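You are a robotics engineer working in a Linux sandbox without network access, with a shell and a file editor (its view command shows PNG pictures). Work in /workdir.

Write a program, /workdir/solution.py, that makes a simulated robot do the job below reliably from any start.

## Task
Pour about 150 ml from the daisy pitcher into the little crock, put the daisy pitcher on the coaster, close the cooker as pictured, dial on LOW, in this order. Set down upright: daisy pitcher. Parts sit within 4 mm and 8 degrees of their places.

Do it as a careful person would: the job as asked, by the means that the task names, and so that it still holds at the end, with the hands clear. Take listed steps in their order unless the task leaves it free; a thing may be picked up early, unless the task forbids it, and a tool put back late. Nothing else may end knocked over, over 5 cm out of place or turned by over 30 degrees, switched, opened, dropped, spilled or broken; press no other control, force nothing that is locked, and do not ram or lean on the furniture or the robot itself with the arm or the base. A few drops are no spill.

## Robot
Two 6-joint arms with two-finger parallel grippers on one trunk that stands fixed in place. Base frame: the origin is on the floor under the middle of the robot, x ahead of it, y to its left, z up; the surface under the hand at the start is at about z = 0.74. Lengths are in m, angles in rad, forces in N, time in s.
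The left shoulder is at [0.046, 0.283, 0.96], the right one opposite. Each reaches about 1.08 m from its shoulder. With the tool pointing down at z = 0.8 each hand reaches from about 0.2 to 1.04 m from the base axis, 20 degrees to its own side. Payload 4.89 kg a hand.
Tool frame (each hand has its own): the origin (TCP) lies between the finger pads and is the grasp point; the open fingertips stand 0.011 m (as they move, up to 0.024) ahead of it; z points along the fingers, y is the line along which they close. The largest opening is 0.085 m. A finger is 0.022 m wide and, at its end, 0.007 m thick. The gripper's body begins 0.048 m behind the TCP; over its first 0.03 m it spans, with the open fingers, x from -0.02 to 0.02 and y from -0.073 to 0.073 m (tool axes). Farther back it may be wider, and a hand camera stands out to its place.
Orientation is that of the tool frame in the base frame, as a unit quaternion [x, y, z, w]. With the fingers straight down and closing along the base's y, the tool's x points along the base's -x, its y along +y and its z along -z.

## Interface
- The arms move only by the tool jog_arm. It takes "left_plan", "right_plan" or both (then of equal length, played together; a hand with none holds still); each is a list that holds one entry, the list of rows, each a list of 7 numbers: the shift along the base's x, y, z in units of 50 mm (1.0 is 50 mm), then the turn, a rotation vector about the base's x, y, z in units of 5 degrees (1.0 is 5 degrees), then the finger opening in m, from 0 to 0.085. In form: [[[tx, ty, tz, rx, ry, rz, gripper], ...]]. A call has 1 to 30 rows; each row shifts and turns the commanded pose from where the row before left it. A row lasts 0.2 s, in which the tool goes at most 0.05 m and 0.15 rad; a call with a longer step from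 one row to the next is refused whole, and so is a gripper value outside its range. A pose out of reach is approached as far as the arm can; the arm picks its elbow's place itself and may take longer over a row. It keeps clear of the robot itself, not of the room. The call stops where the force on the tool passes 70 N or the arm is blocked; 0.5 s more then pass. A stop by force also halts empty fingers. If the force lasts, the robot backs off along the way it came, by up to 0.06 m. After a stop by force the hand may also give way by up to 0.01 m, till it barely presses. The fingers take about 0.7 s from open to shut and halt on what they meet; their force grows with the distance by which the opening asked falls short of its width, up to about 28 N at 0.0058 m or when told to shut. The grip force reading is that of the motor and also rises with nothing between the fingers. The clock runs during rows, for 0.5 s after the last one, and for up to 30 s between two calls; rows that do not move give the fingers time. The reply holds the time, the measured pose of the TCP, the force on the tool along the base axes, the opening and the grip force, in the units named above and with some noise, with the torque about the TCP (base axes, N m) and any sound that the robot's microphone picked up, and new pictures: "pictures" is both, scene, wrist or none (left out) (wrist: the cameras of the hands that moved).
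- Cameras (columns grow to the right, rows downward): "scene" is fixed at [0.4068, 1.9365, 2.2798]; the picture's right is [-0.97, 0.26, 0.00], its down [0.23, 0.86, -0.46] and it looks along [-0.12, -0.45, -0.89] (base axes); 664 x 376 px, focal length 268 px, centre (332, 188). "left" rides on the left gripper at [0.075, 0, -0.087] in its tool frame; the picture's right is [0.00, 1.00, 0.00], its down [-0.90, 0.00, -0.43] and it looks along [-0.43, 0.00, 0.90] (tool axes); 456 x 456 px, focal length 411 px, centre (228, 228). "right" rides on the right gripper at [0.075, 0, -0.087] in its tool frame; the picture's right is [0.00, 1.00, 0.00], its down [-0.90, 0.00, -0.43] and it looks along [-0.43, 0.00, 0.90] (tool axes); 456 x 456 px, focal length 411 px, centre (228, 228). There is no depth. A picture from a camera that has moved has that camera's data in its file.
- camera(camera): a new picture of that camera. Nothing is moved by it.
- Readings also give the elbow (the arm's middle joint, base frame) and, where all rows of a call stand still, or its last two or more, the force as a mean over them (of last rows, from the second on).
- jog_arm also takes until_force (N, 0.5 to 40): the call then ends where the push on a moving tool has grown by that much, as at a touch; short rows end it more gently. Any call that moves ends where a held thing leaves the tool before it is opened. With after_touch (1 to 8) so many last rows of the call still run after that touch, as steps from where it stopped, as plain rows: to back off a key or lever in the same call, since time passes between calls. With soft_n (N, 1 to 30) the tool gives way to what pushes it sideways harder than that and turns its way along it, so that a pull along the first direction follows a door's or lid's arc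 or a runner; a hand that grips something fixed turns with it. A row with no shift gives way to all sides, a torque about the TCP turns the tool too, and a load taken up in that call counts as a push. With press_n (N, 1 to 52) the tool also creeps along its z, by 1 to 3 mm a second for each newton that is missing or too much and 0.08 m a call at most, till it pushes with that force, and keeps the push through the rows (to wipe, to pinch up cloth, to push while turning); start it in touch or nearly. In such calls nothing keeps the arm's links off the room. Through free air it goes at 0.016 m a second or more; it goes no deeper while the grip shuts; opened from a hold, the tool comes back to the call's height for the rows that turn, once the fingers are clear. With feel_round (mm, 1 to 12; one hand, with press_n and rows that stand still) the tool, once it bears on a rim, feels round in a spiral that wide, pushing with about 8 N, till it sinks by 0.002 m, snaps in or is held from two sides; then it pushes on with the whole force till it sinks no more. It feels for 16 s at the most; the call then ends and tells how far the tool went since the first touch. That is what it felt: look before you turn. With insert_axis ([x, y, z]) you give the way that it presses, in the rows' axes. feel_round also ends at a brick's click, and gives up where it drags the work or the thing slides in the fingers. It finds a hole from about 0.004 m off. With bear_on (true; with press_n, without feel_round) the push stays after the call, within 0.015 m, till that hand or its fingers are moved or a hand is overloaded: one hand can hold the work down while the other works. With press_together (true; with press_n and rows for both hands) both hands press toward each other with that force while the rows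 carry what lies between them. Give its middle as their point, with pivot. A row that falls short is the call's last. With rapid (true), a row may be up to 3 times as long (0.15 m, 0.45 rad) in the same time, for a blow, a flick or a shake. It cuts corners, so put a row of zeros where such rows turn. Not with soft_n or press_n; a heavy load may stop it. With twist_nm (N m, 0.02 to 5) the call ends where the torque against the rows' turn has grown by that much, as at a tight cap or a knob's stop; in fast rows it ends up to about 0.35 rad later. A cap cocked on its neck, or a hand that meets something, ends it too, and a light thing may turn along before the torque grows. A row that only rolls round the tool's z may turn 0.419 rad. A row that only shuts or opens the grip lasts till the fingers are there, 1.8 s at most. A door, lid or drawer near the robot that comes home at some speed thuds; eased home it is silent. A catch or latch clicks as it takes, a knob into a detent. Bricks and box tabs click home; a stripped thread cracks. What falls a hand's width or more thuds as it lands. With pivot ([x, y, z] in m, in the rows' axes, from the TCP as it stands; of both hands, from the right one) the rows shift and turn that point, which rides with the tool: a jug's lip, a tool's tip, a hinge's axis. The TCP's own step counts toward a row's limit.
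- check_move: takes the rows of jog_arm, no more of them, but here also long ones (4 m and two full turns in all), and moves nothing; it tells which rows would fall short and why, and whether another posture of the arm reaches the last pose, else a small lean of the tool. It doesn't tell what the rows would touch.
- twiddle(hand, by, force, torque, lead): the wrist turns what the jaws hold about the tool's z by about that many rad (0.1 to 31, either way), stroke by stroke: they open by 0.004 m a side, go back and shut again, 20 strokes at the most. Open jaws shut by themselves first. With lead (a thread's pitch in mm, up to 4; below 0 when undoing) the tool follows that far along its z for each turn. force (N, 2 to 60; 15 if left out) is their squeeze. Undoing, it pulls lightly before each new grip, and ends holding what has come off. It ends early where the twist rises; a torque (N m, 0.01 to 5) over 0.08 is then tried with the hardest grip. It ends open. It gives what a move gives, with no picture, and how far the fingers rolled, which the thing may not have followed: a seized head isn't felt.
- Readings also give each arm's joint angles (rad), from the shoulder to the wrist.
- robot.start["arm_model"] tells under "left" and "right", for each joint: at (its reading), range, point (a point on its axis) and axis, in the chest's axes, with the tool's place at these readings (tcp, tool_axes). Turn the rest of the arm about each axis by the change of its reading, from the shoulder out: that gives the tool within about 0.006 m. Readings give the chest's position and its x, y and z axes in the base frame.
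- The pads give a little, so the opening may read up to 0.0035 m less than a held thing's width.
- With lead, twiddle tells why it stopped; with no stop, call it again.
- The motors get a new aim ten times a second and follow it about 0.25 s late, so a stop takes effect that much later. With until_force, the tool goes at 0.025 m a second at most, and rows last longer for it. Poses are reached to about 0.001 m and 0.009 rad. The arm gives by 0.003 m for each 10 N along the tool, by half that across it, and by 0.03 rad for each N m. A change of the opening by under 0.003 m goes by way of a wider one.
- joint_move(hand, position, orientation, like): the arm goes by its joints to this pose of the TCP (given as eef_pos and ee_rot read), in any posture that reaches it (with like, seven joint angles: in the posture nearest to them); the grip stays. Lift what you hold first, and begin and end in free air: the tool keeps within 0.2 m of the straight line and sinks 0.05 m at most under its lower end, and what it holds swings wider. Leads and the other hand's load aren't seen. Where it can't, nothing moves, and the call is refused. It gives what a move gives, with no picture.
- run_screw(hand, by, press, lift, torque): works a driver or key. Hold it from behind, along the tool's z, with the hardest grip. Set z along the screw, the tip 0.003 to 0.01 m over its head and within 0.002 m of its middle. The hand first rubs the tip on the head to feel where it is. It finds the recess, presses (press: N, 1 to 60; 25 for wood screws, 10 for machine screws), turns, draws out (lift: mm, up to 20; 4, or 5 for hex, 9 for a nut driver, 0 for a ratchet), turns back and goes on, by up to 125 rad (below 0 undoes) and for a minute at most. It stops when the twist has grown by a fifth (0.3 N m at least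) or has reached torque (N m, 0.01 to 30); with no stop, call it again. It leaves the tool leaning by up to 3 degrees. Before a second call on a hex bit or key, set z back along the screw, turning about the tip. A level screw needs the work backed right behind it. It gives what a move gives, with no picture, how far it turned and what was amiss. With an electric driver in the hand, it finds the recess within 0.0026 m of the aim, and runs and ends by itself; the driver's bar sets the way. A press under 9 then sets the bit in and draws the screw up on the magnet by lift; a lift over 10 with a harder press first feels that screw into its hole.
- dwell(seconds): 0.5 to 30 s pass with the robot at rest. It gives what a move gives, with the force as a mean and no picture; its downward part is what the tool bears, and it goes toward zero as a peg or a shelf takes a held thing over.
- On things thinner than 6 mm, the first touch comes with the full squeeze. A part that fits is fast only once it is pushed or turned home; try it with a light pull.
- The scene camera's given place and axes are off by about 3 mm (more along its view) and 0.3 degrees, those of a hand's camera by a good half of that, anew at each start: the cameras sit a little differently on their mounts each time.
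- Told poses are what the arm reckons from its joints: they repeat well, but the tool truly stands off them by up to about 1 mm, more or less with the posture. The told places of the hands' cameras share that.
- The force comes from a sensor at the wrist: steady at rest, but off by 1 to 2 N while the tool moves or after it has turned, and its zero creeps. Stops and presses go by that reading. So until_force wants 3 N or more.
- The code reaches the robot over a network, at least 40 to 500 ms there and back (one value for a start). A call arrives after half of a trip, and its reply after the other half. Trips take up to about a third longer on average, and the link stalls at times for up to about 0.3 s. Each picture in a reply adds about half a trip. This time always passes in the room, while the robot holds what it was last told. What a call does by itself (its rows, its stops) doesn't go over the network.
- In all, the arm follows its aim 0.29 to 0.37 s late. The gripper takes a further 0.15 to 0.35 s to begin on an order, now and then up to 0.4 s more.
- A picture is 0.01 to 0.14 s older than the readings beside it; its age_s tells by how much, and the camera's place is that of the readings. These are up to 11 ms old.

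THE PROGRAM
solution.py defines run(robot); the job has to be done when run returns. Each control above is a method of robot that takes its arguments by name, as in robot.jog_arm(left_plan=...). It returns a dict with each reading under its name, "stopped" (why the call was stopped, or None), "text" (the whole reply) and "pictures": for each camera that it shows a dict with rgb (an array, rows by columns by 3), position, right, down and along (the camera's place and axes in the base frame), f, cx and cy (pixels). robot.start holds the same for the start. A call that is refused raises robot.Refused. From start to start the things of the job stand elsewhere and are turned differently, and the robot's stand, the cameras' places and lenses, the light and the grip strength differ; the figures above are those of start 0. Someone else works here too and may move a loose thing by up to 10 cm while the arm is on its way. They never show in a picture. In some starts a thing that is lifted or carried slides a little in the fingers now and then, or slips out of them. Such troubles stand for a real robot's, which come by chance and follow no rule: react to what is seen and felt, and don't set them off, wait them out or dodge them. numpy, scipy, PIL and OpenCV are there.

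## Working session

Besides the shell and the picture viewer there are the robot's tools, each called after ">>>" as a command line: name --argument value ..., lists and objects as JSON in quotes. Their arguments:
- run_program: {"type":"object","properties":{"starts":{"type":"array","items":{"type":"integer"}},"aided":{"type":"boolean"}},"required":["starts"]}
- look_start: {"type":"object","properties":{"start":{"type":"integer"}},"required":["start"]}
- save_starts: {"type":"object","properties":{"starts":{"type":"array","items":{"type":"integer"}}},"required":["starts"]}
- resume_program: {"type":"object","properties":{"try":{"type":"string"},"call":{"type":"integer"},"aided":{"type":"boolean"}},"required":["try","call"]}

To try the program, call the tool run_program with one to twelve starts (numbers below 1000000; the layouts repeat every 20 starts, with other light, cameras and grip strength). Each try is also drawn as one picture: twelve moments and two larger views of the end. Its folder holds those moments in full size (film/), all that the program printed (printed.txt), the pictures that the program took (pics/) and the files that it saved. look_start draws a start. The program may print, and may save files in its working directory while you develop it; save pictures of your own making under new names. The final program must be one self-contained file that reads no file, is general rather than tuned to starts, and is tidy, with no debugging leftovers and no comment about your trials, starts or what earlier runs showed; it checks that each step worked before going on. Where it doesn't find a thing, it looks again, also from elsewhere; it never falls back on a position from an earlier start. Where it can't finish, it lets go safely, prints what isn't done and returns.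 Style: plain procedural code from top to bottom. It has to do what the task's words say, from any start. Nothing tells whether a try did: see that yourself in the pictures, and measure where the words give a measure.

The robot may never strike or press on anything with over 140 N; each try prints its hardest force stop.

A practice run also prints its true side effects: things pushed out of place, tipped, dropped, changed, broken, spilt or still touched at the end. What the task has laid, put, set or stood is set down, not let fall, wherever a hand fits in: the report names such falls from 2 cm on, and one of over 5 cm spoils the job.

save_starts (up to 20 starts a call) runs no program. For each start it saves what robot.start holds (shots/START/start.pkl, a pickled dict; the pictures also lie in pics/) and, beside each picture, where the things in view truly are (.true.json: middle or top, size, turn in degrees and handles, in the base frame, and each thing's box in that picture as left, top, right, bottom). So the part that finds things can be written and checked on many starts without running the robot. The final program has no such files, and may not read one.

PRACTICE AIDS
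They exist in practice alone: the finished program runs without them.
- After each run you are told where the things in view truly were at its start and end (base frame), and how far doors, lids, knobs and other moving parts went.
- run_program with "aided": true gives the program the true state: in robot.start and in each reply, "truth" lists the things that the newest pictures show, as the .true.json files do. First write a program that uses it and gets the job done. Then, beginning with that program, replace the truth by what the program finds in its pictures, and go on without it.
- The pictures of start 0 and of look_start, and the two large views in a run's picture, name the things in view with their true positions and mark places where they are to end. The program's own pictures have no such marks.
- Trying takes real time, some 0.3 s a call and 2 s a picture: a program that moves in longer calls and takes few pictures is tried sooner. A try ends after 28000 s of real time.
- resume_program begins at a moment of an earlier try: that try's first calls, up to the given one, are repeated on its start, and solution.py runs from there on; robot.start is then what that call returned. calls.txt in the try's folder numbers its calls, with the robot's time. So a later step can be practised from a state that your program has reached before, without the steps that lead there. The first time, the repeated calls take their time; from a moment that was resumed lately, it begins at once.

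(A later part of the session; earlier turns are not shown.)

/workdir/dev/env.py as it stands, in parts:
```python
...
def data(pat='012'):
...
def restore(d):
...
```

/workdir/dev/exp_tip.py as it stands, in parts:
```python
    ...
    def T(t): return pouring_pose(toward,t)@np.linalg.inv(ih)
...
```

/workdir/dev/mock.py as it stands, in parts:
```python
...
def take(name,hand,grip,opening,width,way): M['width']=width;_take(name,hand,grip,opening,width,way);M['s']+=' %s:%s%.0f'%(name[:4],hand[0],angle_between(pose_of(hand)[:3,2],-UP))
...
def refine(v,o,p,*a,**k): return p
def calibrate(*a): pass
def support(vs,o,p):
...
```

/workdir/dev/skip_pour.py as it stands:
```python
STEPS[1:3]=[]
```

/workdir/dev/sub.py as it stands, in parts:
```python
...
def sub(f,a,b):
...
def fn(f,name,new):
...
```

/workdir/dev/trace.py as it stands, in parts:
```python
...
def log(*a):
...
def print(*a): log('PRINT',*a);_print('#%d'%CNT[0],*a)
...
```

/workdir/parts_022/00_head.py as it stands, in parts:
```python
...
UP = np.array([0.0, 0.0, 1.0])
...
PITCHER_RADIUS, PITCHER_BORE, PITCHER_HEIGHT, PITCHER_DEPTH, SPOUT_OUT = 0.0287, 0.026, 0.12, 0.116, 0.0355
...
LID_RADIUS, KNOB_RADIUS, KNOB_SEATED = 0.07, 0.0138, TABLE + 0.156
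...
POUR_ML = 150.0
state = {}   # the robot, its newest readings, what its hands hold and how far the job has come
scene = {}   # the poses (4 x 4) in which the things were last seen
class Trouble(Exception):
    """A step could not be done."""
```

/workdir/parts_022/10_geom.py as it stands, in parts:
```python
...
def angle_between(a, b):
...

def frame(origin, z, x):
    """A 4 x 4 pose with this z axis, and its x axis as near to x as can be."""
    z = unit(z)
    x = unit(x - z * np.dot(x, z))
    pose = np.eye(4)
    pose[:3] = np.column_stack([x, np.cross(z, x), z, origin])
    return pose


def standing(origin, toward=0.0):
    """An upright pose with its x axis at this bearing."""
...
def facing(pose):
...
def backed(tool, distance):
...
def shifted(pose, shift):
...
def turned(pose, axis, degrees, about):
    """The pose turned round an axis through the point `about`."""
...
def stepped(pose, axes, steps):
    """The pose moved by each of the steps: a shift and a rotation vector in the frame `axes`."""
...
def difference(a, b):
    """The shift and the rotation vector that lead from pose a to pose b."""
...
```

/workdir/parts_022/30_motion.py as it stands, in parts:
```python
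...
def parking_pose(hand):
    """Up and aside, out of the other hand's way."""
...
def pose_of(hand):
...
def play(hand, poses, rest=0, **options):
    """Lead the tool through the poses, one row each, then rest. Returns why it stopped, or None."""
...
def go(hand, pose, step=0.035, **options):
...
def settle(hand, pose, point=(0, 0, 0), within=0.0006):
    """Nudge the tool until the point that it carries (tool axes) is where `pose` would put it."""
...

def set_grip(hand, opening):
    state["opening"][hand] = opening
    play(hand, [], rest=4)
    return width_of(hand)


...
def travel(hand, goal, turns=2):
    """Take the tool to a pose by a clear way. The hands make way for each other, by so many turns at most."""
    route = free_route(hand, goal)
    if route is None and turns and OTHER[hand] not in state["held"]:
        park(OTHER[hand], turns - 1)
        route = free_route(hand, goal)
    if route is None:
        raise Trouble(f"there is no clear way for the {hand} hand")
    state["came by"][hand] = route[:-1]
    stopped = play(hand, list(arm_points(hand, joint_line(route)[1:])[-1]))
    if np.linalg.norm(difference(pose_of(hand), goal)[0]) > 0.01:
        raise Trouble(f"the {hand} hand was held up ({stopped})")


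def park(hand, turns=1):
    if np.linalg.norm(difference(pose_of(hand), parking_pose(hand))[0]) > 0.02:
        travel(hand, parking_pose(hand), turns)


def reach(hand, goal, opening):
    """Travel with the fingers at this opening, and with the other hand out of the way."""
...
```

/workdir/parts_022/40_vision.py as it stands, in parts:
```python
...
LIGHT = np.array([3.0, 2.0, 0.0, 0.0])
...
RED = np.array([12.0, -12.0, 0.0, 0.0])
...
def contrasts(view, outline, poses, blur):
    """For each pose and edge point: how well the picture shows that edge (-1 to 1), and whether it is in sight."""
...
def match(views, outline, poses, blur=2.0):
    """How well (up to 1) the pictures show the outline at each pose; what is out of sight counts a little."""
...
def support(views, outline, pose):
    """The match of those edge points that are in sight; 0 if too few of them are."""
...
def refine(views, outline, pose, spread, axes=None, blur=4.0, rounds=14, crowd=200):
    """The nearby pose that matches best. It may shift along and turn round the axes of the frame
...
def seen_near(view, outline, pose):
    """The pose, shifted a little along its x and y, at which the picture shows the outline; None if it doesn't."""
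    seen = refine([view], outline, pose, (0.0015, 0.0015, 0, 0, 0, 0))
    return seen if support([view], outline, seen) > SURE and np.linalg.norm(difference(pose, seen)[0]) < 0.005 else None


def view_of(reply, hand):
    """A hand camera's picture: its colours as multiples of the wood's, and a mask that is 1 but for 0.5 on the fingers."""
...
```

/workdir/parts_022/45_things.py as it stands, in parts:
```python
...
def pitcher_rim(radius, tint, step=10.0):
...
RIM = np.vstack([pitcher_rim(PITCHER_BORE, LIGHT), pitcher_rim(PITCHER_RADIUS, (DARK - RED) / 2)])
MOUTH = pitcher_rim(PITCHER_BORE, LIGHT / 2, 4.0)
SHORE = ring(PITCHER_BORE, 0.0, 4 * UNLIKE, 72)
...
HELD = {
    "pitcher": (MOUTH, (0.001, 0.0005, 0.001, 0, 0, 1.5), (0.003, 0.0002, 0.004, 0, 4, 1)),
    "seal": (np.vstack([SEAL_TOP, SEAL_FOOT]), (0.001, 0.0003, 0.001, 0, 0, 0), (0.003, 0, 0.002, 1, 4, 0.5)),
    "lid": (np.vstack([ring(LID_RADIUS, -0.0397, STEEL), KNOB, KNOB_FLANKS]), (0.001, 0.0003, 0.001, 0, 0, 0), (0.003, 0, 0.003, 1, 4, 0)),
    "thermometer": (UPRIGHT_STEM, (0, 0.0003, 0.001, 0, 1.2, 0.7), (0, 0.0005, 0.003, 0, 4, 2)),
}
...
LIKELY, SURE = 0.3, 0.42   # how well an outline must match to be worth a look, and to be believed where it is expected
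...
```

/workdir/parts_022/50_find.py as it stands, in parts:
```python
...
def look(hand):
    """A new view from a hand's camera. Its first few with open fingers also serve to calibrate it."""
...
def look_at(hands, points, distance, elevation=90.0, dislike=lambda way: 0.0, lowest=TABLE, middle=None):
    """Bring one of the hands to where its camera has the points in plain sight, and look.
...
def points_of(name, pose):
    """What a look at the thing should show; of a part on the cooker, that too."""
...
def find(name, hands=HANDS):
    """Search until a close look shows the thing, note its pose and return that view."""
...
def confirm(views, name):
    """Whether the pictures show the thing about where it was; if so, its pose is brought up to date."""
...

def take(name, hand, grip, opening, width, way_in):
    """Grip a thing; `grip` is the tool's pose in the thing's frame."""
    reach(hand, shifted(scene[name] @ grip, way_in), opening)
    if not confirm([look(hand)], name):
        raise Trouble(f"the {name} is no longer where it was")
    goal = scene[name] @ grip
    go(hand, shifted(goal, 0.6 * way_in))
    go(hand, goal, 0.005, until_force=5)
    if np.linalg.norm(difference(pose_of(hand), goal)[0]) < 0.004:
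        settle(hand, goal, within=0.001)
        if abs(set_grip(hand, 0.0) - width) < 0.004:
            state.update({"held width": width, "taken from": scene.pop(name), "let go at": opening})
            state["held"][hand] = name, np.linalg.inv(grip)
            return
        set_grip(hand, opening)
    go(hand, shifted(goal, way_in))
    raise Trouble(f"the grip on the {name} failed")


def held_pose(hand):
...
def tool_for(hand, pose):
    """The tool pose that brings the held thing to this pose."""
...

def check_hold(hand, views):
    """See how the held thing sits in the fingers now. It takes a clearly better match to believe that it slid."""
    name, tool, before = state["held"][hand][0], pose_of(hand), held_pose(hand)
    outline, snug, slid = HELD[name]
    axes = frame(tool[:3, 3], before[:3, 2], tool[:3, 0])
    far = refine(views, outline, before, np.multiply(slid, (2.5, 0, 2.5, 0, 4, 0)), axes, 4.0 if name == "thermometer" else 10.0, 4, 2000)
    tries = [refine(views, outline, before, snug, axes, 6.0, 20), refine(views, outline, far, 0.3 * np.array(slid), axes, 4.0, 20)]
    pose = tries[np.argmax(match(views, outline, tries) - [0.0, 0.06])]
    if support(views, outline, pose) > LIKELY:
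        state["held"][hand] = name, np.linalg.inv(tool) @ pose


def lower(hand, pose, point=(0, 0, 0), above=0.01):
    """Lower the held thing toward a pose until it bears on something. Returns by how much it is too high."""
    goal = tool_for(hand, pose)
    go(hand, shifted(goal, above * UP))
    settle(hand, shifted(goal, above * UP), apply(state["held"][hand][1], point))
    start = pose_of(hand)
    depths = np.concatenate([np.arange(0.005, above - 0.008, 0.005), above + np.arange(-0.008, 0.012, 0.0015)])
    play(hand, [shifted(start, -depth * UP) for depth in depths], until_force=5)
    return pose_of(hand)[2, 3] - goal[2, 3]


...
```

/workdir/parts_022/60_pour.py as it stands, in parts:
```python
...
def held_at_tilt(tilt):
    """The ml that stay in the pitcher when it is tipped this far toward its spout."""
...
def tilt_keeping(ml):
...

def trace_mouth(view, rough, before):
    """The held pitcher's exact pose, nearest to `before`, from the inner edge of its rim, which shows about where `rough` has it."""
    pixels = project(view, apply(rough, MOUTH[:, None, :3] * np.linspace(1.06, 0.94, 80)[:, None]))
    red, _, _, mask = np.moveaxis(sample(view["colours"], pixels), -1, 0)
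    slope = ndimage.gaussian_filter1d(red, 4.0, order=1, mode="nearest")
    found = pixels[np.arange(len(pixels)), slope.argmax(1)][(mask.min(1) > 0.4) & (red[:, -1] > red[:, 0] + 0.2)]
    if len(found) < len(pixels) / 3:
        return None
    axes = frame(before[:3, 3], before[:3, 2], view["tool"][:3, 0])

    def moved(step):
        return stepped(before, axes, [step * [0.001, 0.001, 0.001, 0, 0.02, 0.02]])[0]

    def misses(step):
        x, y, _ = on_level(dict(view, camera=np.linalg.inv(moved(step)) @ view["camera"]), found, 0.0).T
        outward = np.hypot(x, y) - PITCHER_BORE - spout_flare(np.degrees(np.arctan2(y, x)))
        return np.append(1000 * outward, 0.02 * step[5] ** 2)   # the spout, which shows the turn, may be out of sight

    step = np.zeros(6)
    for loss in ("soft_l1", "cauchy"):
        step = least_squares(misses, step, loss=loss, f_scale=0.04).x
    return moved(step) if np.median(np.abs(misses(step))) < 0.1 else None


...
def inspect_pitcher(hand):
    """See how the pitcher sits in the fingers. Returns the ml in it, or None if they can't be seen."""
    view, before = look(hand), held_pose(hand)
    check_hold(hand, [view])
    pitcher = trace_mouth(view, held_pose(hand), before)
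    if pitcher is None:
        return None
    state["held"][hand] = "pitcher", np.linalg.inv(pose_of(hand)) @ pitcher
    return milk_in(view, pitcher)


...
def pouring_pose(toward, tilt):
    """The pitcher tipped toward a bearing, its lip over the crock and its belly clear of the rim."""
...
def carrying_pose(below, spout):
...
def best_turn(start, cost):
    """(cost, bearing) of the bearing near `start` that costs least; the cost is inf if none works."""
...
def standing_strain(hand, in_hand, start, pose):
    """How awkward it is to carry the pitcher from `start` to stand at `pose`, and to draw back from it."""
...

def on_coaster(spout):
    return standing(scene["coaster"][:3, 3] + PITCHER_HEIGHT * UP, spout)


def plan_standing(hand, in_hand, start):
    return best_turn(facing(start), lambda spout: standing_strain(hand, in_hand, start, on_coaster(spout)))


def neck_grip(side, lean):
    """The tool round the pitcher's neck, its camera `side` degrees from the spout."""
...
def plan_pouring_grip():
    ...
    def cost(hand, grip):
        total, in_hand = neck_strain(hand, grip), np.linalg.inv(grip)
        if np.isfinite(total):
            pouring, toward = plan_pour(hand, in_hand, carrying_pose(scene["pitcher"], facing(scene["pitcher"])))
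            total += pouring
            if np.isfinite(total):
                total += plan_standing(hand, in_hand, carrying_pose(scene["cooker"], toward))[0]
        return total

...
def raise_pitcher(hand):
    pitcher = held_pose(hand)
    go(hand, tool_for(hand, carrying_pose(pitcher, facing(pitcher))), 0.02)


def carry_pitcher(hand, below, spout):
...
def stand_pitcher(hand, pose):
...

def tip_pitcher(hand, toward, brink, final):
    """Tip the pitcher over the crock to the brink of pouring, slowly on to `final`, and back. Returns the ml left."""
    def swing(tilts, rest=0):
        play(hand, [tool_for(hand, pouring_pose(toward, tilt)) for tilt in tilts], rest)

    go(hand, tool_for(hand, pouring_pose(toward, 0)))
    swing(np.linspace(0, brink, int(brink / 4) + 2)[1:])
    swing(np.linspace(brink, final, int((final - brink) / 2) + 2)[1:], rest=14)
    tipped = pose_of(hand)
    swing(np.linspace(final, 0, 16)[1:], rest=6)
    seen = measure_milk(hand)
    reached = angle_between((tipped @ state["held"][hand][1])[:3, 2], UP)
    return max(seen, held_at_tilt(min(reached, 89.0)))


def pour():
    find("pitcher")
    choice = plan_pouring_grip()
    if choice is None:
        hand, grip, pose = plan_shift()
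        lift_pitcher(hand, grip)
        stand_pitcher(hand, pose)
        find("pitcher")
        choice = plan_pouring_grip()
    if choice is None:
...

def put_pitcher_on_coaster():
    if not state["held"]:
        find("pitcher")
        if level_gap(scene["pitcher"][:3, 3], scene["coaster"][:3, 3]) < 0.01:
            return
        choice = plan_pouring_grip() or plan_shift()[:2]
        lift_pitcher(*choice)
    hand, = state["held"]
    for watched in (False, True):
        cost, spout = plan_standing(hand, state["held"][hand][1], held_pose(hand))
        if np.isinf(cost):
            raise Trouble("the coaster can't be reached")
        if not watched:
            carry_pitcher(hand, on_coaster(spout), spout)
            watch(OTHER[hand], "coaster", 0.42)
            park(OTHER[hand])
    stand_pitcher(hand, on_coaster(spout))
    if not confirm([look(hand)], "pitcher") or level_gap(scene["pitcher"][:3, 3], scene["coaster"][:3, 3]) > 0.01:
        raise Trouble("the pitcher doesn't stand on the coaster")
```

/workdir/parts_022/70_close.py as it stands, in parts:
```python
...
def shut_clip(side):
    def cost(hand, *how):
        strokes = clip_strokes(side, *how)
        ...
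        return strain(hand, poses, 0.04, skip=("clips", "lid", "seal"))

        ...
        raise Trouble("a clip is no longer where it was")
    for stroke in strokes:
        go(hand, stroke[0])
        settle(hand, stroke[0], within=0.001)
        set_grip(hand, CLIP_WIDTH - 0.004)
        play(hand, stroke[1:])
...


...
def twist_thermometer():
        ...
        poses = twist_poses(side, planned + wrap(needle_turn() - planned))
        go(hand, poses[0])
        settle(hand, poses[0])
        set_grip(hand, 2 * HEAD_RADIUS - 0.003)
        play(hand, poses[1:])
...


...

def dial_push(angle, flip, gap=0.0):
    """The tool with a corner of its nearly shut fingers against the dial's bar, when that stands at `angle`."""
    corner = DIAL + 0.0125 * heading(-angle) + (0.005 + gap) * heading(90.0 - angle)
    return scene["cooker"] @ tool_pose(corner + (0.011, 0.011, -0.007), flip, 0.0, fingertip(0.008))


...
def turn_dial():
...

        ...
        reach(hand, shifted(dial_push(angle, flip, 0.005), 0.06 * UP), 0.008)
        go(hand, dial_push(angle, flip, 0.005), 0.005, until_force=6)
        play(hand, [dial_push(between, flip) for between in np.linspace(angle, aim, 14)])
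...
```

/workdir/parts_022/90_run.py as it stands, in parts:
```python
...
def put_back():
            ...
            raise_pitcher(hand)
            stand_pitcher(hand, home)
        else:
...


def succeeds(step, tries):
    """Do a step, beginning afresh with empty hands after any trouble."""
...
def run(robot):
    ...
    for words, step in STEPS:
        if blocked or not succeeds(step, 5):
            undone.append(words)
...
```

View /workdir/view/a.png

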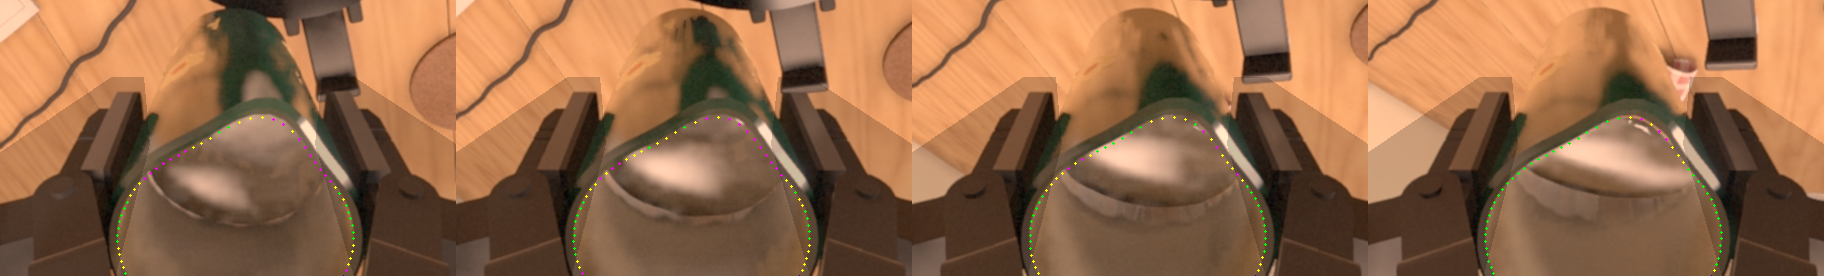

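```bash
cd /workdir && export OMP_NUM_THREADS=1 OPENBLAS_NUM_THREADS=1 && cat > /tmp/t.py <<'E'
exec(open('/workdir/dev/env.py').read())
def lg(v,k,e): return dict(v,colours=np.dstack([k*np.log(v['colours'][...,:3]+e),v['colours'][...,3]]))
def ch(h,views,outline,before):
    tool=pose_of(h);_,snug,slid=HELD['pitcher'];axes=frame(tool[:3,3],before[:3,2],tool[:3,0])
    sp=np.multiply(slid,(2.5,0,2.5,0,np.radians(4),0))
    P=stepped(before,axes,np.random.default_rng(0).normal(0,sp,(6000,6)))
    P=P[np.argsort(-match(views,outline,P,6.0))[:3]]
    tries=[refine(views,outline,before,snug,axes,6.0,20)]+[refine(views,outline,p,.3*np.array(slid),axes,4.0,20) for p in P]
    m=match(views,outline,tries);return tries[np.argmax(m-[0,.06,.06,.06])],m
for n,D in data('023'):
    snug=D[1]['state']['held']
    for d in D[1:]:
        out=[]
        for k,tint in ((0,LIGHT/2),(1,LIGHT/2),(1,[3,-1,0,0]),(1,[5,-3,0,0]),(1,[6,-5,0,0])):
            v=restore(d);h=d['hand'];state['held']=dict(snug);M=pitcher_rim(PITCHER_BORE,tint,4.0)
            if k: v=lg(v,k,.05)
            b=held_pose(h);p,m=ch(h,[v],M,b)
            out.append('%5.1f s%.2f b%5.2f m%5.2f'%(angle_between(p[:3,2],UP),support([v],M,p),support([v],M,b),m[1:].max()-m[0]))
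        print('%2d'%d['n'],'%2.0f'%angle_between(b[:3,2],UP),'%2d'%d['truth']['daisy pitcher'].get('tilt'),' |'.join(out))
    for lean in (24,30,36):
        ih=np.linalg.inv(neck_grip(0,lean));T=pose_of(h)
        print(lean,[round(float(contrasts(v,MOUTH,(T@turned(ih,[0,1,0],a,np.array([0,0,.018])))[None],2)[1].mean()),2) for a in (0,18,30,37,42,48,55)])
E
python3 /tmp/t.py
```

```text
 1  0  1   0.2 s0.88 b 0.44 m-0.00 |  0.2 s0.97 b 0.77 m-0.00 |  0.2 s0.98 b 0.86 m-0.00 |  0.2 s0.98 b 0.92 m-0.00 |  0.2 s0.98 b 0.93 m-0.00
 4 18 17  17.6 s0.84 b 0.29 m-0.00 | 17.6 s0.96 b 0.56 m-0.00 | 17.6 s0.97 b 0.64 m-0.00 | 17.6 s0.98 b 0.71 m-0.00 | 17.6 s0.98 b 0.74 m 0.00
 6 33 18  33.3 s0.32 b-0.00 m-0.00 | 33.3 s0.45 b 0.04 m 0.03 | 33.3 s0.53 b-0.00 m-0.01 | 17.2 s0.80 b-0.05 m 0.34 | 17.0 s0.76 b-0.07 m 0.47
 8 41 26  44.7 s0.30 b-0.02 m 0.07 | 41.5 s0.50 b 0.01 m 0.03 | 25.9 s0.77 b-0.00 m 0.14 | 26.0 s0.82 b-0.02 m 0.48 | 25.3 s0.77 b-0.01 m 0.45
10 49 34  49.4 s0.29 b-0.03 m-0.00 | 34.0 s0.82 b 0.01 m 0.21 | 34.1 s0.82 b-0.00 m 0.47 | 34.0 s0.86 b-0.03 m 0.51 | 34.0 s0.77 b-0.01 m 0.44
12 58 42  42.0 s0.66 b 0.00 m 0.38 | 42.3 s0.91 b 0.07 m 0.35 | 41.9 s0.90 b 0.05 m 0.50 | 42.0 s0.91 b 0.02 m 0.52 | 42.2 s0.84 b 0.01 m 0.46
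14 65 49  50.6 s0.74 b 0.00 m 0.42 | 51.7 s0.93 b 0.07 m 0.34 | 51.6 s0.91 b 0.05 m 0.48 | 51.5 s0.92 b 0.02 m 0.50 | 50.4 s0.84 b-0.00 m 0.46
16 74 45  45.1 s0.74 b-0.10 m 0.41 | 42.3 s0.94 b-0.13 m 0.51 | 42.5 s0.93 b-0.13 m 0.55 | 42.7 s0.94 b-0.14 m 0.56 | 45.3 s0.89 b-0.11 m 0.50
18 80 51  50.9 s0.70 b-0.10 m 0.36 | 46.5 s0.90 b-0.08 m 0.43 | 46.5 s0.88 b-0.11 m 0.45 | 49.0 s0.90 b-0.14 m 0.45 | 50.9 s0.88 b-0.13 m 0.45
20 61 27  27.7 s0.76 b-0.08 m 0.41 | 27.6 s0.98 b-0.13 m 0.32 | 27.6 s0.97 b-0.14 m 0.33 | 27.7 s0.97 b-0.15 m 0.47 | 23.5 s0.81 b-0.13 m 0.46
22 40 22  41.2 s0.34 b-0.04 m 0.12 | 40.2 s0.48 b-0.03 m 0.01 | 34.3 s0.52 b-0.02 m 0.30 | 23.5 s0.86 b-0.03 m 0.50 | 23.4 s0.80 b-0.01 m 0.48
24 21  4   4.5 s0.68 b 0.03 m 0.34 |  4.5 s0.88 b 0.03 m 0.28 |  5.4 s0.83 b 0.03 m 0.37 |  4.5 s0.91 b 0.02 m 0.47 |  4.5 s0.86 b 0.05 m 0.46
26  1 18  19.0 s0.77 b 0.03 m 0.34 | 18.8 s0.93 b 0.02 m 0.23 | 18.8 s0.92 b-0.03 m 0.47 | 18.7 s0.94 b-0.09 m 0.49 | 18.7 s0.89 b-0.10 m 0.49
24 [0.73, 0.6, 0.53, 0.49, 0.47, 0.42, 0.22]
30 [0.76, 0.62, 0.56, 0.53, 0.5, 0.47, 0.44]
36 [0.8, 0.64, 0.58, 0.56, 0.53, 0.51, 0.49]
```

```bash
cd /workdir && export OMP_NUM_THREADS=1 OPENBLAS_NUM_THREADS=1 && sed -i 's/milk/water/g' parts/*.py dev/trace.py dev/mock.py dev/skip_pour.py dev/phantom.py && cat > /tmp/e.py <<'E'
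import sys;sys.path.insert(0,'dev')
from sub import *
sub('10','''def frame(origin''','''def gap(a, b):
    """The distance between the origins of two poses."""
    return float(np.linalg.norm(a[:3, 3] - b[:3, 3]))


def frame(origin''')
sub('30','np.linalg.norm(difference(pose_of(hand), goal)[0]) > 0.01','gap(pose_of(hand), goal) > 0.01')
sub('30','np.linalg.norm(difference(pose_of(hand), parking_pose(hand))[0]) > 0.02','gap(pose_of(hand), parking_pose(hand)) > 0.02')
sub('30','''def set_grip(''','''def feel_to(hand, goal, retreat):
    """Go gently to the goal. A hand that meets something on the way goes to `retreat` instead."""
    go(hand, goal, 0.005, until_force=5)
    if gap(pose_of(hand), goal) > 0.004:
        go(hand, retreat)
        raise Trouble(f"the {hand} hand met something on its way")
    settle(hand, goal, within=0.001)


def set_grip(''')
sub('40','np.linalg.norm(difference(pose, seen)[0]) < 0.005','gap(pose, seen) < 0.005')
sub('40','''def calibrate(''','''def evened(view):
    """The view with the logarithms of its colours, which show an edge as plainly in the shade as in the light."""
    return dict(view, colours=np.dstack([np.log(view["colours"][..., :3] + 0.05), view["colours"][..., 3]]))


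def calibrate(''')
sub('45','MOUTH = pitcher_rim(PITCHER_BORE, LIGHT / 2, 4.0)','MOUTH = pitcher_rim(PITCHER_BORE, 0.42 * LIGHT + 0.32 * RED, 4.0)')
fn('50','watch','''def still_there(view, name):
    """Whether the picture shows that the thing has not moved."""
    before = scene[name]
    there = confirm([view], name) and gap(scene[name], before) < 0.005
    scene[name] = before
    return there


def watch(hand, name, distance=0.33):
    """Let a free hand see, from aside, that a thing is still in its place, or else find it anew."""
    before = scene.pop(name)
    try:
        view = look_at([hand], points_of(name, before), distance, 50.0, lowest=KNOB_SEATED + 0.05)
    finally:
        scene[name] = before
    return view if still_there(view, name) else find(name, [hand])
''')
fn('50','take','''def take(name, hand, grip, opening, width, way_in):
    """Grip a thing; `grip` is the tool's pose in the thing's frame."""
    reach(hand, shifted(scene[name] @ grip, way_in), opening)
    if not confirm([look(hand)], name):
        raise Trouble(f"the {name} is no longer where it was")
    goal, clear = scene[name] @ grip, pose_of(hand)
    tall = name == "pitcher"   # it would tip over before it is felt, so it is watched all the way
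    for part in (0.6, 0.3, 0.0) if tall else (0.0,):
        feel_to(hand, shifted(goal, part * way_in), clear)
        if tall and not still_there(look(hand), name):
            go(hand, clear)
            raise Trouble(f"the {name} is no longer where it was")
    if abs(set_grip(hand, 0.0) - width) > 0.004:
        set_grip(hand, opening)
        go(hand, clear)
        raise Trouble(f"the grip on the {name} failed")
    state.update({"held width": width, "taken from": scene.pop(name), "let go at": opening})
    state["held"][hand] = name, np.linalg.inv(grip)
''')
fn('50','check_hold','''def check_hold(hand, views):
    """See how the held thing sits in the fingers now. It takes a clearly better match to believe that it slid."""
    name, tool, before = state["held"][hand][0], pose_of(hand), held_pose(hand)
    outline, snug, slid = HELD[name]
    axes = frame(tool[:3, 3], before[:3, 2], tool[:3, 0])
    wide = np.multiply(slid, (2.5, 0, 2.5, 0, np.radians(4), 0))
    far = stepped(before, axes, np.random.default_rng(0).normal(0, wide, (6000, 6)))
    far = far[np.argsort(-match(views, outline, far, 4.0 if name == "thermometer" else 7.0))[:3]]
    tries = [refine(views, outline, before, snug, axes, 6.0, 20)]
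    tries += [refine(views, outline, pose, 0.3 * np.array(slid), axes, 4.0, 20) for pose in far]
    pose = tries[np.argmax(match(views, outline, tries) + [0.06, 0, 0, 0])]
    if support(views, outline, pose) > LIKELY:
        state["held"][hand] = name, np.linalg.inv(tool) @ pose
''')
sub('50','np.arange(-0.008, 0.012, 0.0015)','np.arange(-0.008, 0.028, 0.0015)')
sub('60','''    axes = frame(before[:3, 3], before[:3, 2], view["tool"][:3, 0])

    def moved(step):
        return stepped(before, axes,''','''    start, axes = (frame(rough[:3, 3], rough[:3, 2], x) for x in (spout, view["tool"][:3, 0]))

    def moved(step):
        return stepped(start, axes,''')
sub('60','''def trace_mouth(view, rough, before):
    """The held pitcher's exact pose, nearest to `before`, from the inner edge of its rim, which shows about where `rough` has it."""''',
'''def trace_mouth(view, rough, spout):
    """The held pitcher's exact pose from the inner edge of its rim, given a rough pose and the spout's direction."""''')
sub('60','return moved(step) if np.median(np.abs(misses(step))) < 0.1 else None','''fits = np.median(np.abs(misses(step))) < 0.1 and angle_between(moved(step)[:3, 2], rough[:3, 2]) < 10
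    return moved(step) if fits else None''')
sub('60','''    check_hold(hand, [view])
    pitcher = trace_mouth(view, held_pose(hand), before)''','''    check_hold(hand, [evened(view)])
    pitcher = trace_mouth(view, held_pose(hand), before[:3, 0])''')
fn('60','plan_standing','''def plan_standing(hand, in_hand, start, place):
    """The best (cost, bearing of the spout) for standing the pitcher with its rim at this place."""
    return best_turn(facing(start), lambda spout: standing_strain(hand, in_hand, start, standing(place, spout)))
''')
fn('60','on_coaster','''def over_coaster():
    return scene["coaster"][:3, 3] + PITCHER_HEIGHT * UP
''')
sub('60','carrying_pose(scene["cooker"], toward))[0]','carrying_pose(scene["cooker"], toward), over_coaster())[0]')
sub('60','''plan_standing(hand, state["held"][hand][1], held_pose(hand))''','''plan_standing(hand, state["held"][hand][1], held_pose(hand), over_coaster())''')
sub('60','carry_pitcher(hand, on_coaster(spout), spout)','carry_pitcher(hand, standing(over_coaster(), spout), spout)')
sub('60','stand_pitcher(hand, on_coaster(spout))','stand_pitcher(hand, standing(over_coaster(), spout))')
fn('60','tip_pitcher','''def tip_pitcher(hand, toward, brink, final):
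    """Tip the pitcher over the crock to `final`, slowly from the brink of pouring on, and right it again.
    That comes early if it swings in the fingers. Returns the tool's pose at the turning point."""
    def swing(tilts, **options):
        play(hand, [tool_for(hand, pouring_pose(toward, tilt)) for tilt in tilts], **options)

    hold = state["held"][hand]
    slow = [*np.arange(brink, final, 2.0), *[final] * 12]
    go(hand, tool_for(hand, pouring_pose(toward, 0)))
    for stage in (np.arange(4.0, brink, 4.0), slow[:-16], slow[-16:]):
        swing(stage, pictures="wrist")
        view, tipped = view_of(state["readings"], hand), pose_of(hand)
        check_hold(hand, [evened(view)])
        if gap(hold[1], state["held"][hand][1]) > 0.007:
            break
        state["held"][hand] = hold
        if stage[-1] < brink and not still_there(view, "cooker"):
            raise Trouble("the cooker is no longer where it was")
    swing(np.linspace(stage[-1], 0, int(stage[-1] / 5) + 2)[1:], rest=6)
    return tipped
''')
s=open('parts/60_pour.py').read();a=s.index('    water = measure_water(hand)\n    keep');b=s.index('def put_pitcher_on')
open('parts/60_pour.py','w').write(s[:a]+'''    return hand, grip, toward


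def pour():
    """Tip the pitcher just so far that it keeps 150 ml less than it had."""
    hand, grip, toward = bring_pitcher()
    seen, farther = measure_water(hand), 0.0
    for _ in range(3):
        if gap(np.linalg.inv(grip), state["held"][hand][1]) > 0.01:
            raise Trouble("the pitcher has slid in the fingers")
        if state.get("water at first", seen) < POUR_ML:
            raise Trouble("too little water shows in the pitcher")
        full = state.setdefault("water at first", seen)
        tipped = tip_pitcher(hand, toward, max(tilt_keeping(full) - 12, 10.0), tilt_keeping(full - POUR_ML + 1) + farther)
        seen = measure_water(hand)
        reckoned = held_at_tilt(min(angle_between((tipped @ state["held"][hand][1])[:3, 2], UP), 89.0))
        poured = full - max(seen, reckoned)
        if poured > POUR_ML - 9:
            break
        if full - reckoned > POUR_ML - 9:
            farther += 1.5
    raise_pitcher(hand)
    if poured < POUR_ML - 15:
        raise Trouble("too little water came out")
    print(f"Poured about {poured:.0f} ml.")


'''+s[b:])
sub('60','''def pour():
    find("pitcher")''','''def bring_pitcher():
    """Take the pitcher and hold it over the crock. Returns the hand, its grip and the bearing for pouring."""
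    find("pitcher")''')
sub('70','''    for stroke in strokes:
        go(hand, stroke[0])
        settle(hand, stroke[0], within=0.001)
        set_grip''','''    feel_to(hand, strokes[0][0], pose_of(hand))
    for stroke in strokes:
        if stroke is not strokes[0]:
            go(hand, stroke[0])
            settle(hand, stroke[0], within=0.001)
        set_grip''')
sub('70','''        go(hand, poses[0])
        settle(hand, poses[0])
''','''        go(hand, backed(poses[0], 0.04))
        feel_to(hand, poses[0], pose_of(hand))
        settle(hand, poses[0])
''')
sub('70','go(hand, dial_push(angle, flip, 0.005), 0.005, until_force=6)','feel_to(hand, dial_push(angle, flip, 0.005), pose_of(hand))')
sub('70','def dial_push(angle, flip, gap=0.0)','def dial_push(angle, flip, off=0.0)')
sub('70','(0.005 + gap)','(0.005 + off)')
sub('90','''            stand_pitcher(hand, home)''','''            spout = plan_standing(hand, state["held"][hand][1], held_pose(hand), home[:3, 3], facing(home))[1]
            stand_pitcher(hand, standing(home[:3, 3], spout))''')
sub('90','succeeds(step, 5)','succeeds(step, 8)')
fn('60','plan_standing','''def plan_standing(hand, in_hand, start, place, liked):
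    """The best (cost, bearing of the spout), near the liked one, for standing the pitcher with its rim at a place."""
    return best_turn(liked, lambda spout: standing_strain(hand, in_hand, start, standing(place, spout)))
''')
sub('60','toward), over_coaster())[0]','toward), over_coaster(), toward)[0]')
sub('60','''        cost, spout = plan_standing(hand, state["held"][hand][1], held_pose(hand), over_coaster())''','''        pitcher = held_pose(hand)
        cost, spout = plan_standing(hand, state["held"][hand][1], pitcher, over_coaster(), facing(pitcher))''')
E
python3 /tmp/e.py && ./build.sh && grep -n "gap\b" parts/*.py | grep -v "gap(" ; grep -n "water\|tip_pitcher\|check_hold\|confirm" dev/mock.py
cat > dev/ptest.py <<'E'
exec(open('/workdir/dev/env.py').read())
# re-run inspect_pitcher on logged looks, compare with the logged outcome (next snapshot / log)
import re
R=[]
for n,D in data(sys.argv[1]):
    L=open('/workdir/runs/%s/log.txt'%n).read()
    for d in D:
        if not d['label'].endswith('inspect_pitcher'): continue
        v=restore(d);h=d['hand'];look=lambda h:v;b=held_pose(h);t=time.time();ml=inspect_pitcher(h);t=time.time()-t;p=held_pose(h)
        dd=np.r_[1e3*difference(b,p)[0]@b[:3,:3],np.degrees(difference(b,p)[1]@b[:3,:3])]
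        m=re.search(r'#%d \d+ trace_mouth d\[(.*?)\] r\[(.*?)\]'%d['n'],L);old=np.array((m.group(1)+' '+m.group(2)).split(),float) if m else np.full(6,99.)
        oml=re.search(r'#%d \d+ inspect_pitcher (\S+)'%d['n'],L).group(1);s=support([evened(v)],MOUTH,p);R.append(s)
        if np.abs(dd-old).max()>.7 or ml is None or oml=='None' or abs(ml-float(oml))>4 or s<.7: print(n,d['n'],'sup %.2f'%s,dd.round(1),old,ml and round(ml),oml,'%.1fs'%t)
print(len(R),np.percentile(R,[0,5,50]))
E
python3 dev/ptest.py '0[12][2781]'
```

```text
63:    if 'check_hold' in who(): state['held']={}
70:def water_in(v,p): M['m']=M.get('m') or 'tip_' in who();return 25 if M['m'] else 180Traceback (most recent call last):
  File "/workdir/dev/ptest.py", line 6, in <module>
    L=open('/workdir/runs/%s/log.txt'%n).read()
      ~~~~^^^^^^^^^^^^^^^^^^^^^^^^^^^^^^
FileNotFoundError: [Errno 2] No such file or directory: '/workdir/runs/012_start20/log.txt'
```

```bash
cd /workdir && export OMP_NUM_THREADS=1 OPENBLAS_NUM_THREADS=1; (python3 dev/ptest.py '01[78]' > /tmp/a.txt &  python3 dev/ptest.py '02[12]' > /tmp/b.txt; wait); cat /tmp/a.txt /tmp/b.txt; cat dev/mock.py
```

```text
017_start73 42 sup 0.97 [-1.1 -0.3 -0.2  0.6 -1.4 -0. ] [-1.1 -0.3 -0.2  0.6 -1.3 -0.1] 23 28 0.5s
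017_start78 40 sup 0.72 [-1.2  0.7  0.7  0.   1.1 -0.6] [ -1.4   0.7   0.9   0.    1.4 -25.1] 179 183 0.5s
017_start80 32 sup 0.95 [ 0.9  0.1 -1.9 -0.   0.3  0.5] [ 0.9  0.1 -1.9 -0.   0.4 14.4] 178 178 0.4s
018_start130 64 sup 0.97 [-4.5  0.  -2.2  0.1 15.1  0.2] [ -7.7   0.   -1.7  -0.1 -10.1   0.1] None 67 0.4s
70 [0.7221 0.9366 0.9751]
021_start143 52 sup 0.97 [-0.   0.1 -0.1 -0.   0.7  0.1] [-0.   0.1 -0.1 -0.   0.4  0.1] 21 17 0.4s
022_start168 67 sup 0.43 [-14.4  -2.9   2.7   7.9 -37.6  -0.4] [99. 99. 99. 99. 99. 99.] None None 0.4s
022_start168 68 sup 0.40 [-13.6  -2.8   3.3   7.5 -35.5  -0.1] [99. 99. 99. 99. 99. 99.] None None 0.4s
022_start168 72 sup 0.46 [-13.6  -2.7   3.4   7.4 -35.3  -0.2] [99. 99. 99. 99. 99. 99.] None None 0.4s
022_start168 97 sup 0.97 [-3.6 -1.3 -0.7  1.9 -4.2 -1.1] [-3.6 -1.3 -0.6  1.8 -4.1 -1.1] 29 45 0.4s
022_start170 59 sup 0.97 [-9.8  0.1 -4.6  0.1 22.2 -0.1] [-13.3   0.2  -4.   -0.1 -17.7  -0.4] None 132 0.4s
022_start170 115 sup 0.97 [-0.  -0.  -0.1  0.  -0.2  0. ] [-0.2 -0.  -0.   0.  -1.3  0.1] 15 15 0.5s
022_start174 71 sup 0.96 [-0.   0.  -0.1  0.  -0.1  0. ] [-0.   0.  -0.2  0.  -0.5  0. ] 125 130 0.4s
022_start178 32 sup 0.84 [-1.3  0.9  1.3 -0.  -0.   1.1] [99. 99. 99. 99. 99. 99.] None None 0.4s
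70 [0.4035 0.7606 0.9733]
exec(open('/workdir/dev/env.py').read())
import traceback,io,contextlib
from multiprocessing import Pool
cv2.setNumThreads(1)
TH={}
for x in pickle.load(open('/workdir/view/stest_thermometer.pkl','rb')):
    if x[2]=='thermometer' and x[4]<.015 and x[3]>TH.get(x[0]%20,(0,))[0]: TH[x[0]%20]=(x[3],x[6])
def who(): return '>'.join(f.name for f in traceback.extract_stack() if 'parts' in f.filename and f.name not in('run','succeeds','play','look','go'))
M={}
def world_of(s):
    ends=[f for f in sorted(glob.glob('/workdir/runs/01[4-9]*/end.pkl')+glob.glob('/workdir/runs/0[2-9]*/end.pkl')) if int(f.split('start')[1].split('/')[0])%20==s]
    for e in ends:
        D=next(data(e.split('/')[-2]+'/../'+e.split('/')[-2]))[1]
        S=[d['scene'] for d in D if len(d['scene'])>=9 or 'thermometer' in d['scene'] and 'pitcher' in d['scene']]+[pickle.load(open(e,'rb'))['scene']]
        if 'pitcher' in S[0] and 'thermometer' in S[0]:
            W=S[0];V=[restore(d) for d in D if 'overview' in d['label']];break
    else:
        T=util.truth(s);T.update(util.truth(100+s));W=tposes(T);V=[];W['thermometer']=TH[s][1] if s in TH else W.get('thermometer');W.pop('board',0)
        if 'leaflet' not in W: W['leaflet']=standing(at_height(apply(W['cooker'],[-.29,.08,0]),TABLE),facing(W['cooker']))
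        W['wall']=standing(W['leaflet'][:3,3]-.25*W['cooker'][:3,0],facing(W['cooker']))
        if 'lid' not in W: W['lid']=standing(at_height(W['seal'][:3,3]+.17*W['cooker'][:3,0],.8))
        if W['thermometer'] is None: W['thermometer']=standing(at_height(apply(W['cooker'],[-.15,.1,0]),.757),90)@LYING
    if 'board' not in W or abs(wrap(facing(W['board'])-facing(W['cooker'])))>30: f=facing(W['cooker']);W['board']=standing(at_height(W['seal'][:3,3],.795)-.115*heading(f+23.2),f)
    return dict(W),V
class Mock:
    class Refused(Exception): pass
    def __init__(s,n):
        s.start=pickle.load(open(f'/workdir/shots/{n}/start.pkl','rb'));s.r={k:v for k,v in s.start.items() if k!='pictures'};s.n=0;s.pics=0
    def jog_arm(s,pictures=None,until_force=None,**k):
        (key,(rows,)),=k.items();h=key[:-5];r=s.r=dict(s.r,stopped=None);s.n+=1
        P=np.eye(4);P[:3,:3]=Rotation.from_quat(r[h+'_ee_rot']).as_matrix();P[:3,3]=r[h+'_eef_pos'];Ps=[P]
        assert 0<len(rows)<=30
        for row in rows:
            P=shifted(P,np.array(row[:3])*.05);P[:3,:3]=Rotation.from_rotvec(np.radians(5*np.array(row[3:6]))).as_matrix()@P[:3,:3];Ps.append(P)
        if until_force and h in state['held'] and 'lower' in who():
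            z=M['z'];r['stopped']='force' if P[2,3]<z else None;Ps=[shifted(p,max(0,z-p[2,3])*UP) for p in Ps];P=Ps[-1]
        q,sp=solve_joints(h,Ps)
        if sp.min()<-.02: print('  LIMIT',h,who(),'%.2f'%sp.min(),q[sp.argmin()].round(2))
        if np.abs(np.diff(q,axis=0)).max()>.4: print('  JUMP',h,who())
        w=rows[-1][6]
        if 'take' in who() and w==0 or h in state['held']: w=M['width']
        old=dict(scene);scene.update({k:v for k,v in M['W'].items() if k not in scene and k not in [n for n,_ in state['held'].values()]})
        skip=[] if 'travel' in who() or 'pitcher' in who() and 'take' not in who() and 'lower' not in who() and 'release' not in who() and 'raise' not in who() else [n for n,_ in solids() if n not in('leaflet','wall','trunk')]
        c=clearance(h,q,w,load_of(h),skip,other=True);scene.clear();scene.update(old)
        if c.min()<0: print('  HIT',h,who(),'%.3f'%c.min())
        r.update({h+'_eef_pos':P[:3,3],h+'_ee_rot':Rotation.from_matrix(P[:3,:3]).as_quat(),h+'_grip_width':w,h+'_joint angles':np.insert(q[-1],2,0),'clock':r['clock']+.9+.2*len(rows)})
        if pictures:
            s.pics+=1;c=P@MOUNT;r=dict(r,pictures={h:dict(rgb=np.full((456,456,3),(200,140,80),np.uint8),along=c[:3,2],right=c[:3,0],f=411,cx=228,cy=228)})
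        return r
def frac(v,o,p):
    X=apply(p,o[:,:3]);far=[h for h in HANDS if np.linalg.norm(pose_of(h)[:3,3]-v['tool'][:3,3])>.001]
    return (contrasts(v,o,p[None],2)[1][0]&~(screened(eye(v),X,far[0]) if len(far)==1 else np.zeros(len(X),bool))).mean()
_take,_release,_bare=take,release,bare_table
def take(name,hand,grip,opening,width,way): M['width']=width;_take(name,hand,grip,opening,width,way);M['s']+=' %s:%s%.0f'%(name[:4],hand[0],angle_between(pose_of(hand)[:3,2],-UP))
def release(hand,back=.06): n=state['held'][hand][0];_release(hand,back);M['W'][n]=scene[n]
_lower=lower
def lower(h,p,*a,**k): M['z']=tool_for(h,p)[2,3];return _lower(h,p,*a,**k)
def sight(v,name): return .9*frac(v,outline_of(name),M['W'][name]),M['W'][name]
def refine(v,o,p,*a,**k): return p
def calibrate(*a): pass
def support(vs,o,p):
    held=state['held']
    if 'check_hold' in who(): state['held']={}
    f=[frac(v,o,p) for v in vs];state['held']=held
    if f[-1]<.4: print('  seen',np.round(f,2),who())
    return .9 if sum(f)>.2 else 0
def find_leaflet(): scene.update(leaflet=M['W']['leaflet'],wall=M['W']['wall'])
def find_board(v): scene['board']=M['W']['board']
def trace_mouth(v,q,p): return q
def water_in(v,p): M['m']=M.get('m') or 'tip_' in who();return 25 if M['m'] else 180
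def best_of(v,p,vals,f):
    if 'dial' in who(): M['d']=M.get('d',-90)+90;support(v,f(0),p);return M['d'],.9
    if 'read_face' in who(): M['f']=M.get('f',0)+1;return facing(scene['cooker'])-70+(170*(-1)**M['n'] if M['f']<3 else 0),.9
    if vals[0]==-40: support(v,f(0),p);return 0,.9
    side=90. if f(0)[0,1]>0 else -90.;a=0 if side in M['shut'] else 70;support(v,f(a),p);return a,.9
def clip_angle(v,side): a=0 if side in M['shut'] else 70.;support([v],clip_outline(side,a),scene['cooker']);return a
def stir(W,s):
    r=np.random.default_rng(s);state['clips']={90.:70.,-90.:70.}
    B=dict(BALLS,coaster=np.array([[*0.045*heading(a)[:2],0,.012] for a in range(0,360,30)]+[[0,0,.06,.05]]),thermometer=np.vstack([BALLS['thermometer'],[0,0,0,.017]]))
    for name in ('pitcher','coaster','thermometer','seal','lid'):
        scene.clear();scene.update({k:v for k,v in W.items() if k!=name})
        for _ in range(30):
            p=shifted(turned(W[name],UP,r.uniform(-25,25),W[name][:3,3]),r.uniform(.04,.1)*heading(r.uniform(0,360)))
            X=apply(p,B[name][:,:3])
            if min((solid_distance(X,so)-B[name][:,3]).min() for n,so in solids() if n!='table' and (n!='board' or name in('pitcher','coaster')))>.01: W[name]=p;break
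_shut=shut_clip
def shut_clip(side): _shut(side);M['shut'].append(side)
def bare_table(place):
    o=state['overviews'];state['overviews']=M['V']+o[:2];r=_bare(place);state['overviews']=o;return r
def job(s):
    out=io.StringIO();t=time.time()
    with contextlib.redirect_stdout(out):
        try:
            W,V=world_of(s%20);s>19 and stir(W,s);M.clear();M.update(n=s,W=W,V=V,shut=[],s='');state.clear();scene.clear();R=Mock(s%20);run(R)
        except Exception: print(traceback.format_exc()[-700:])
    if out.getvalue().count('\n')>2 or len(sys.argv)>2: print('== %d: %d calls %d pics %.0fs +%.0fs%s\n%s'%(s,R.n,R.pics,R.r['clock'],time.time()-t,M['s'],''.join(dict.fromkeys(out.getvalue().replace('The job is done.\n','').replace('Poured about 149 ml.\n','').splitlines(True)))),end='',flush=True)
if __name__=='__main__':
    with Pool(2) as P: P.map(job,eval(sys.argv[1]),1)
```

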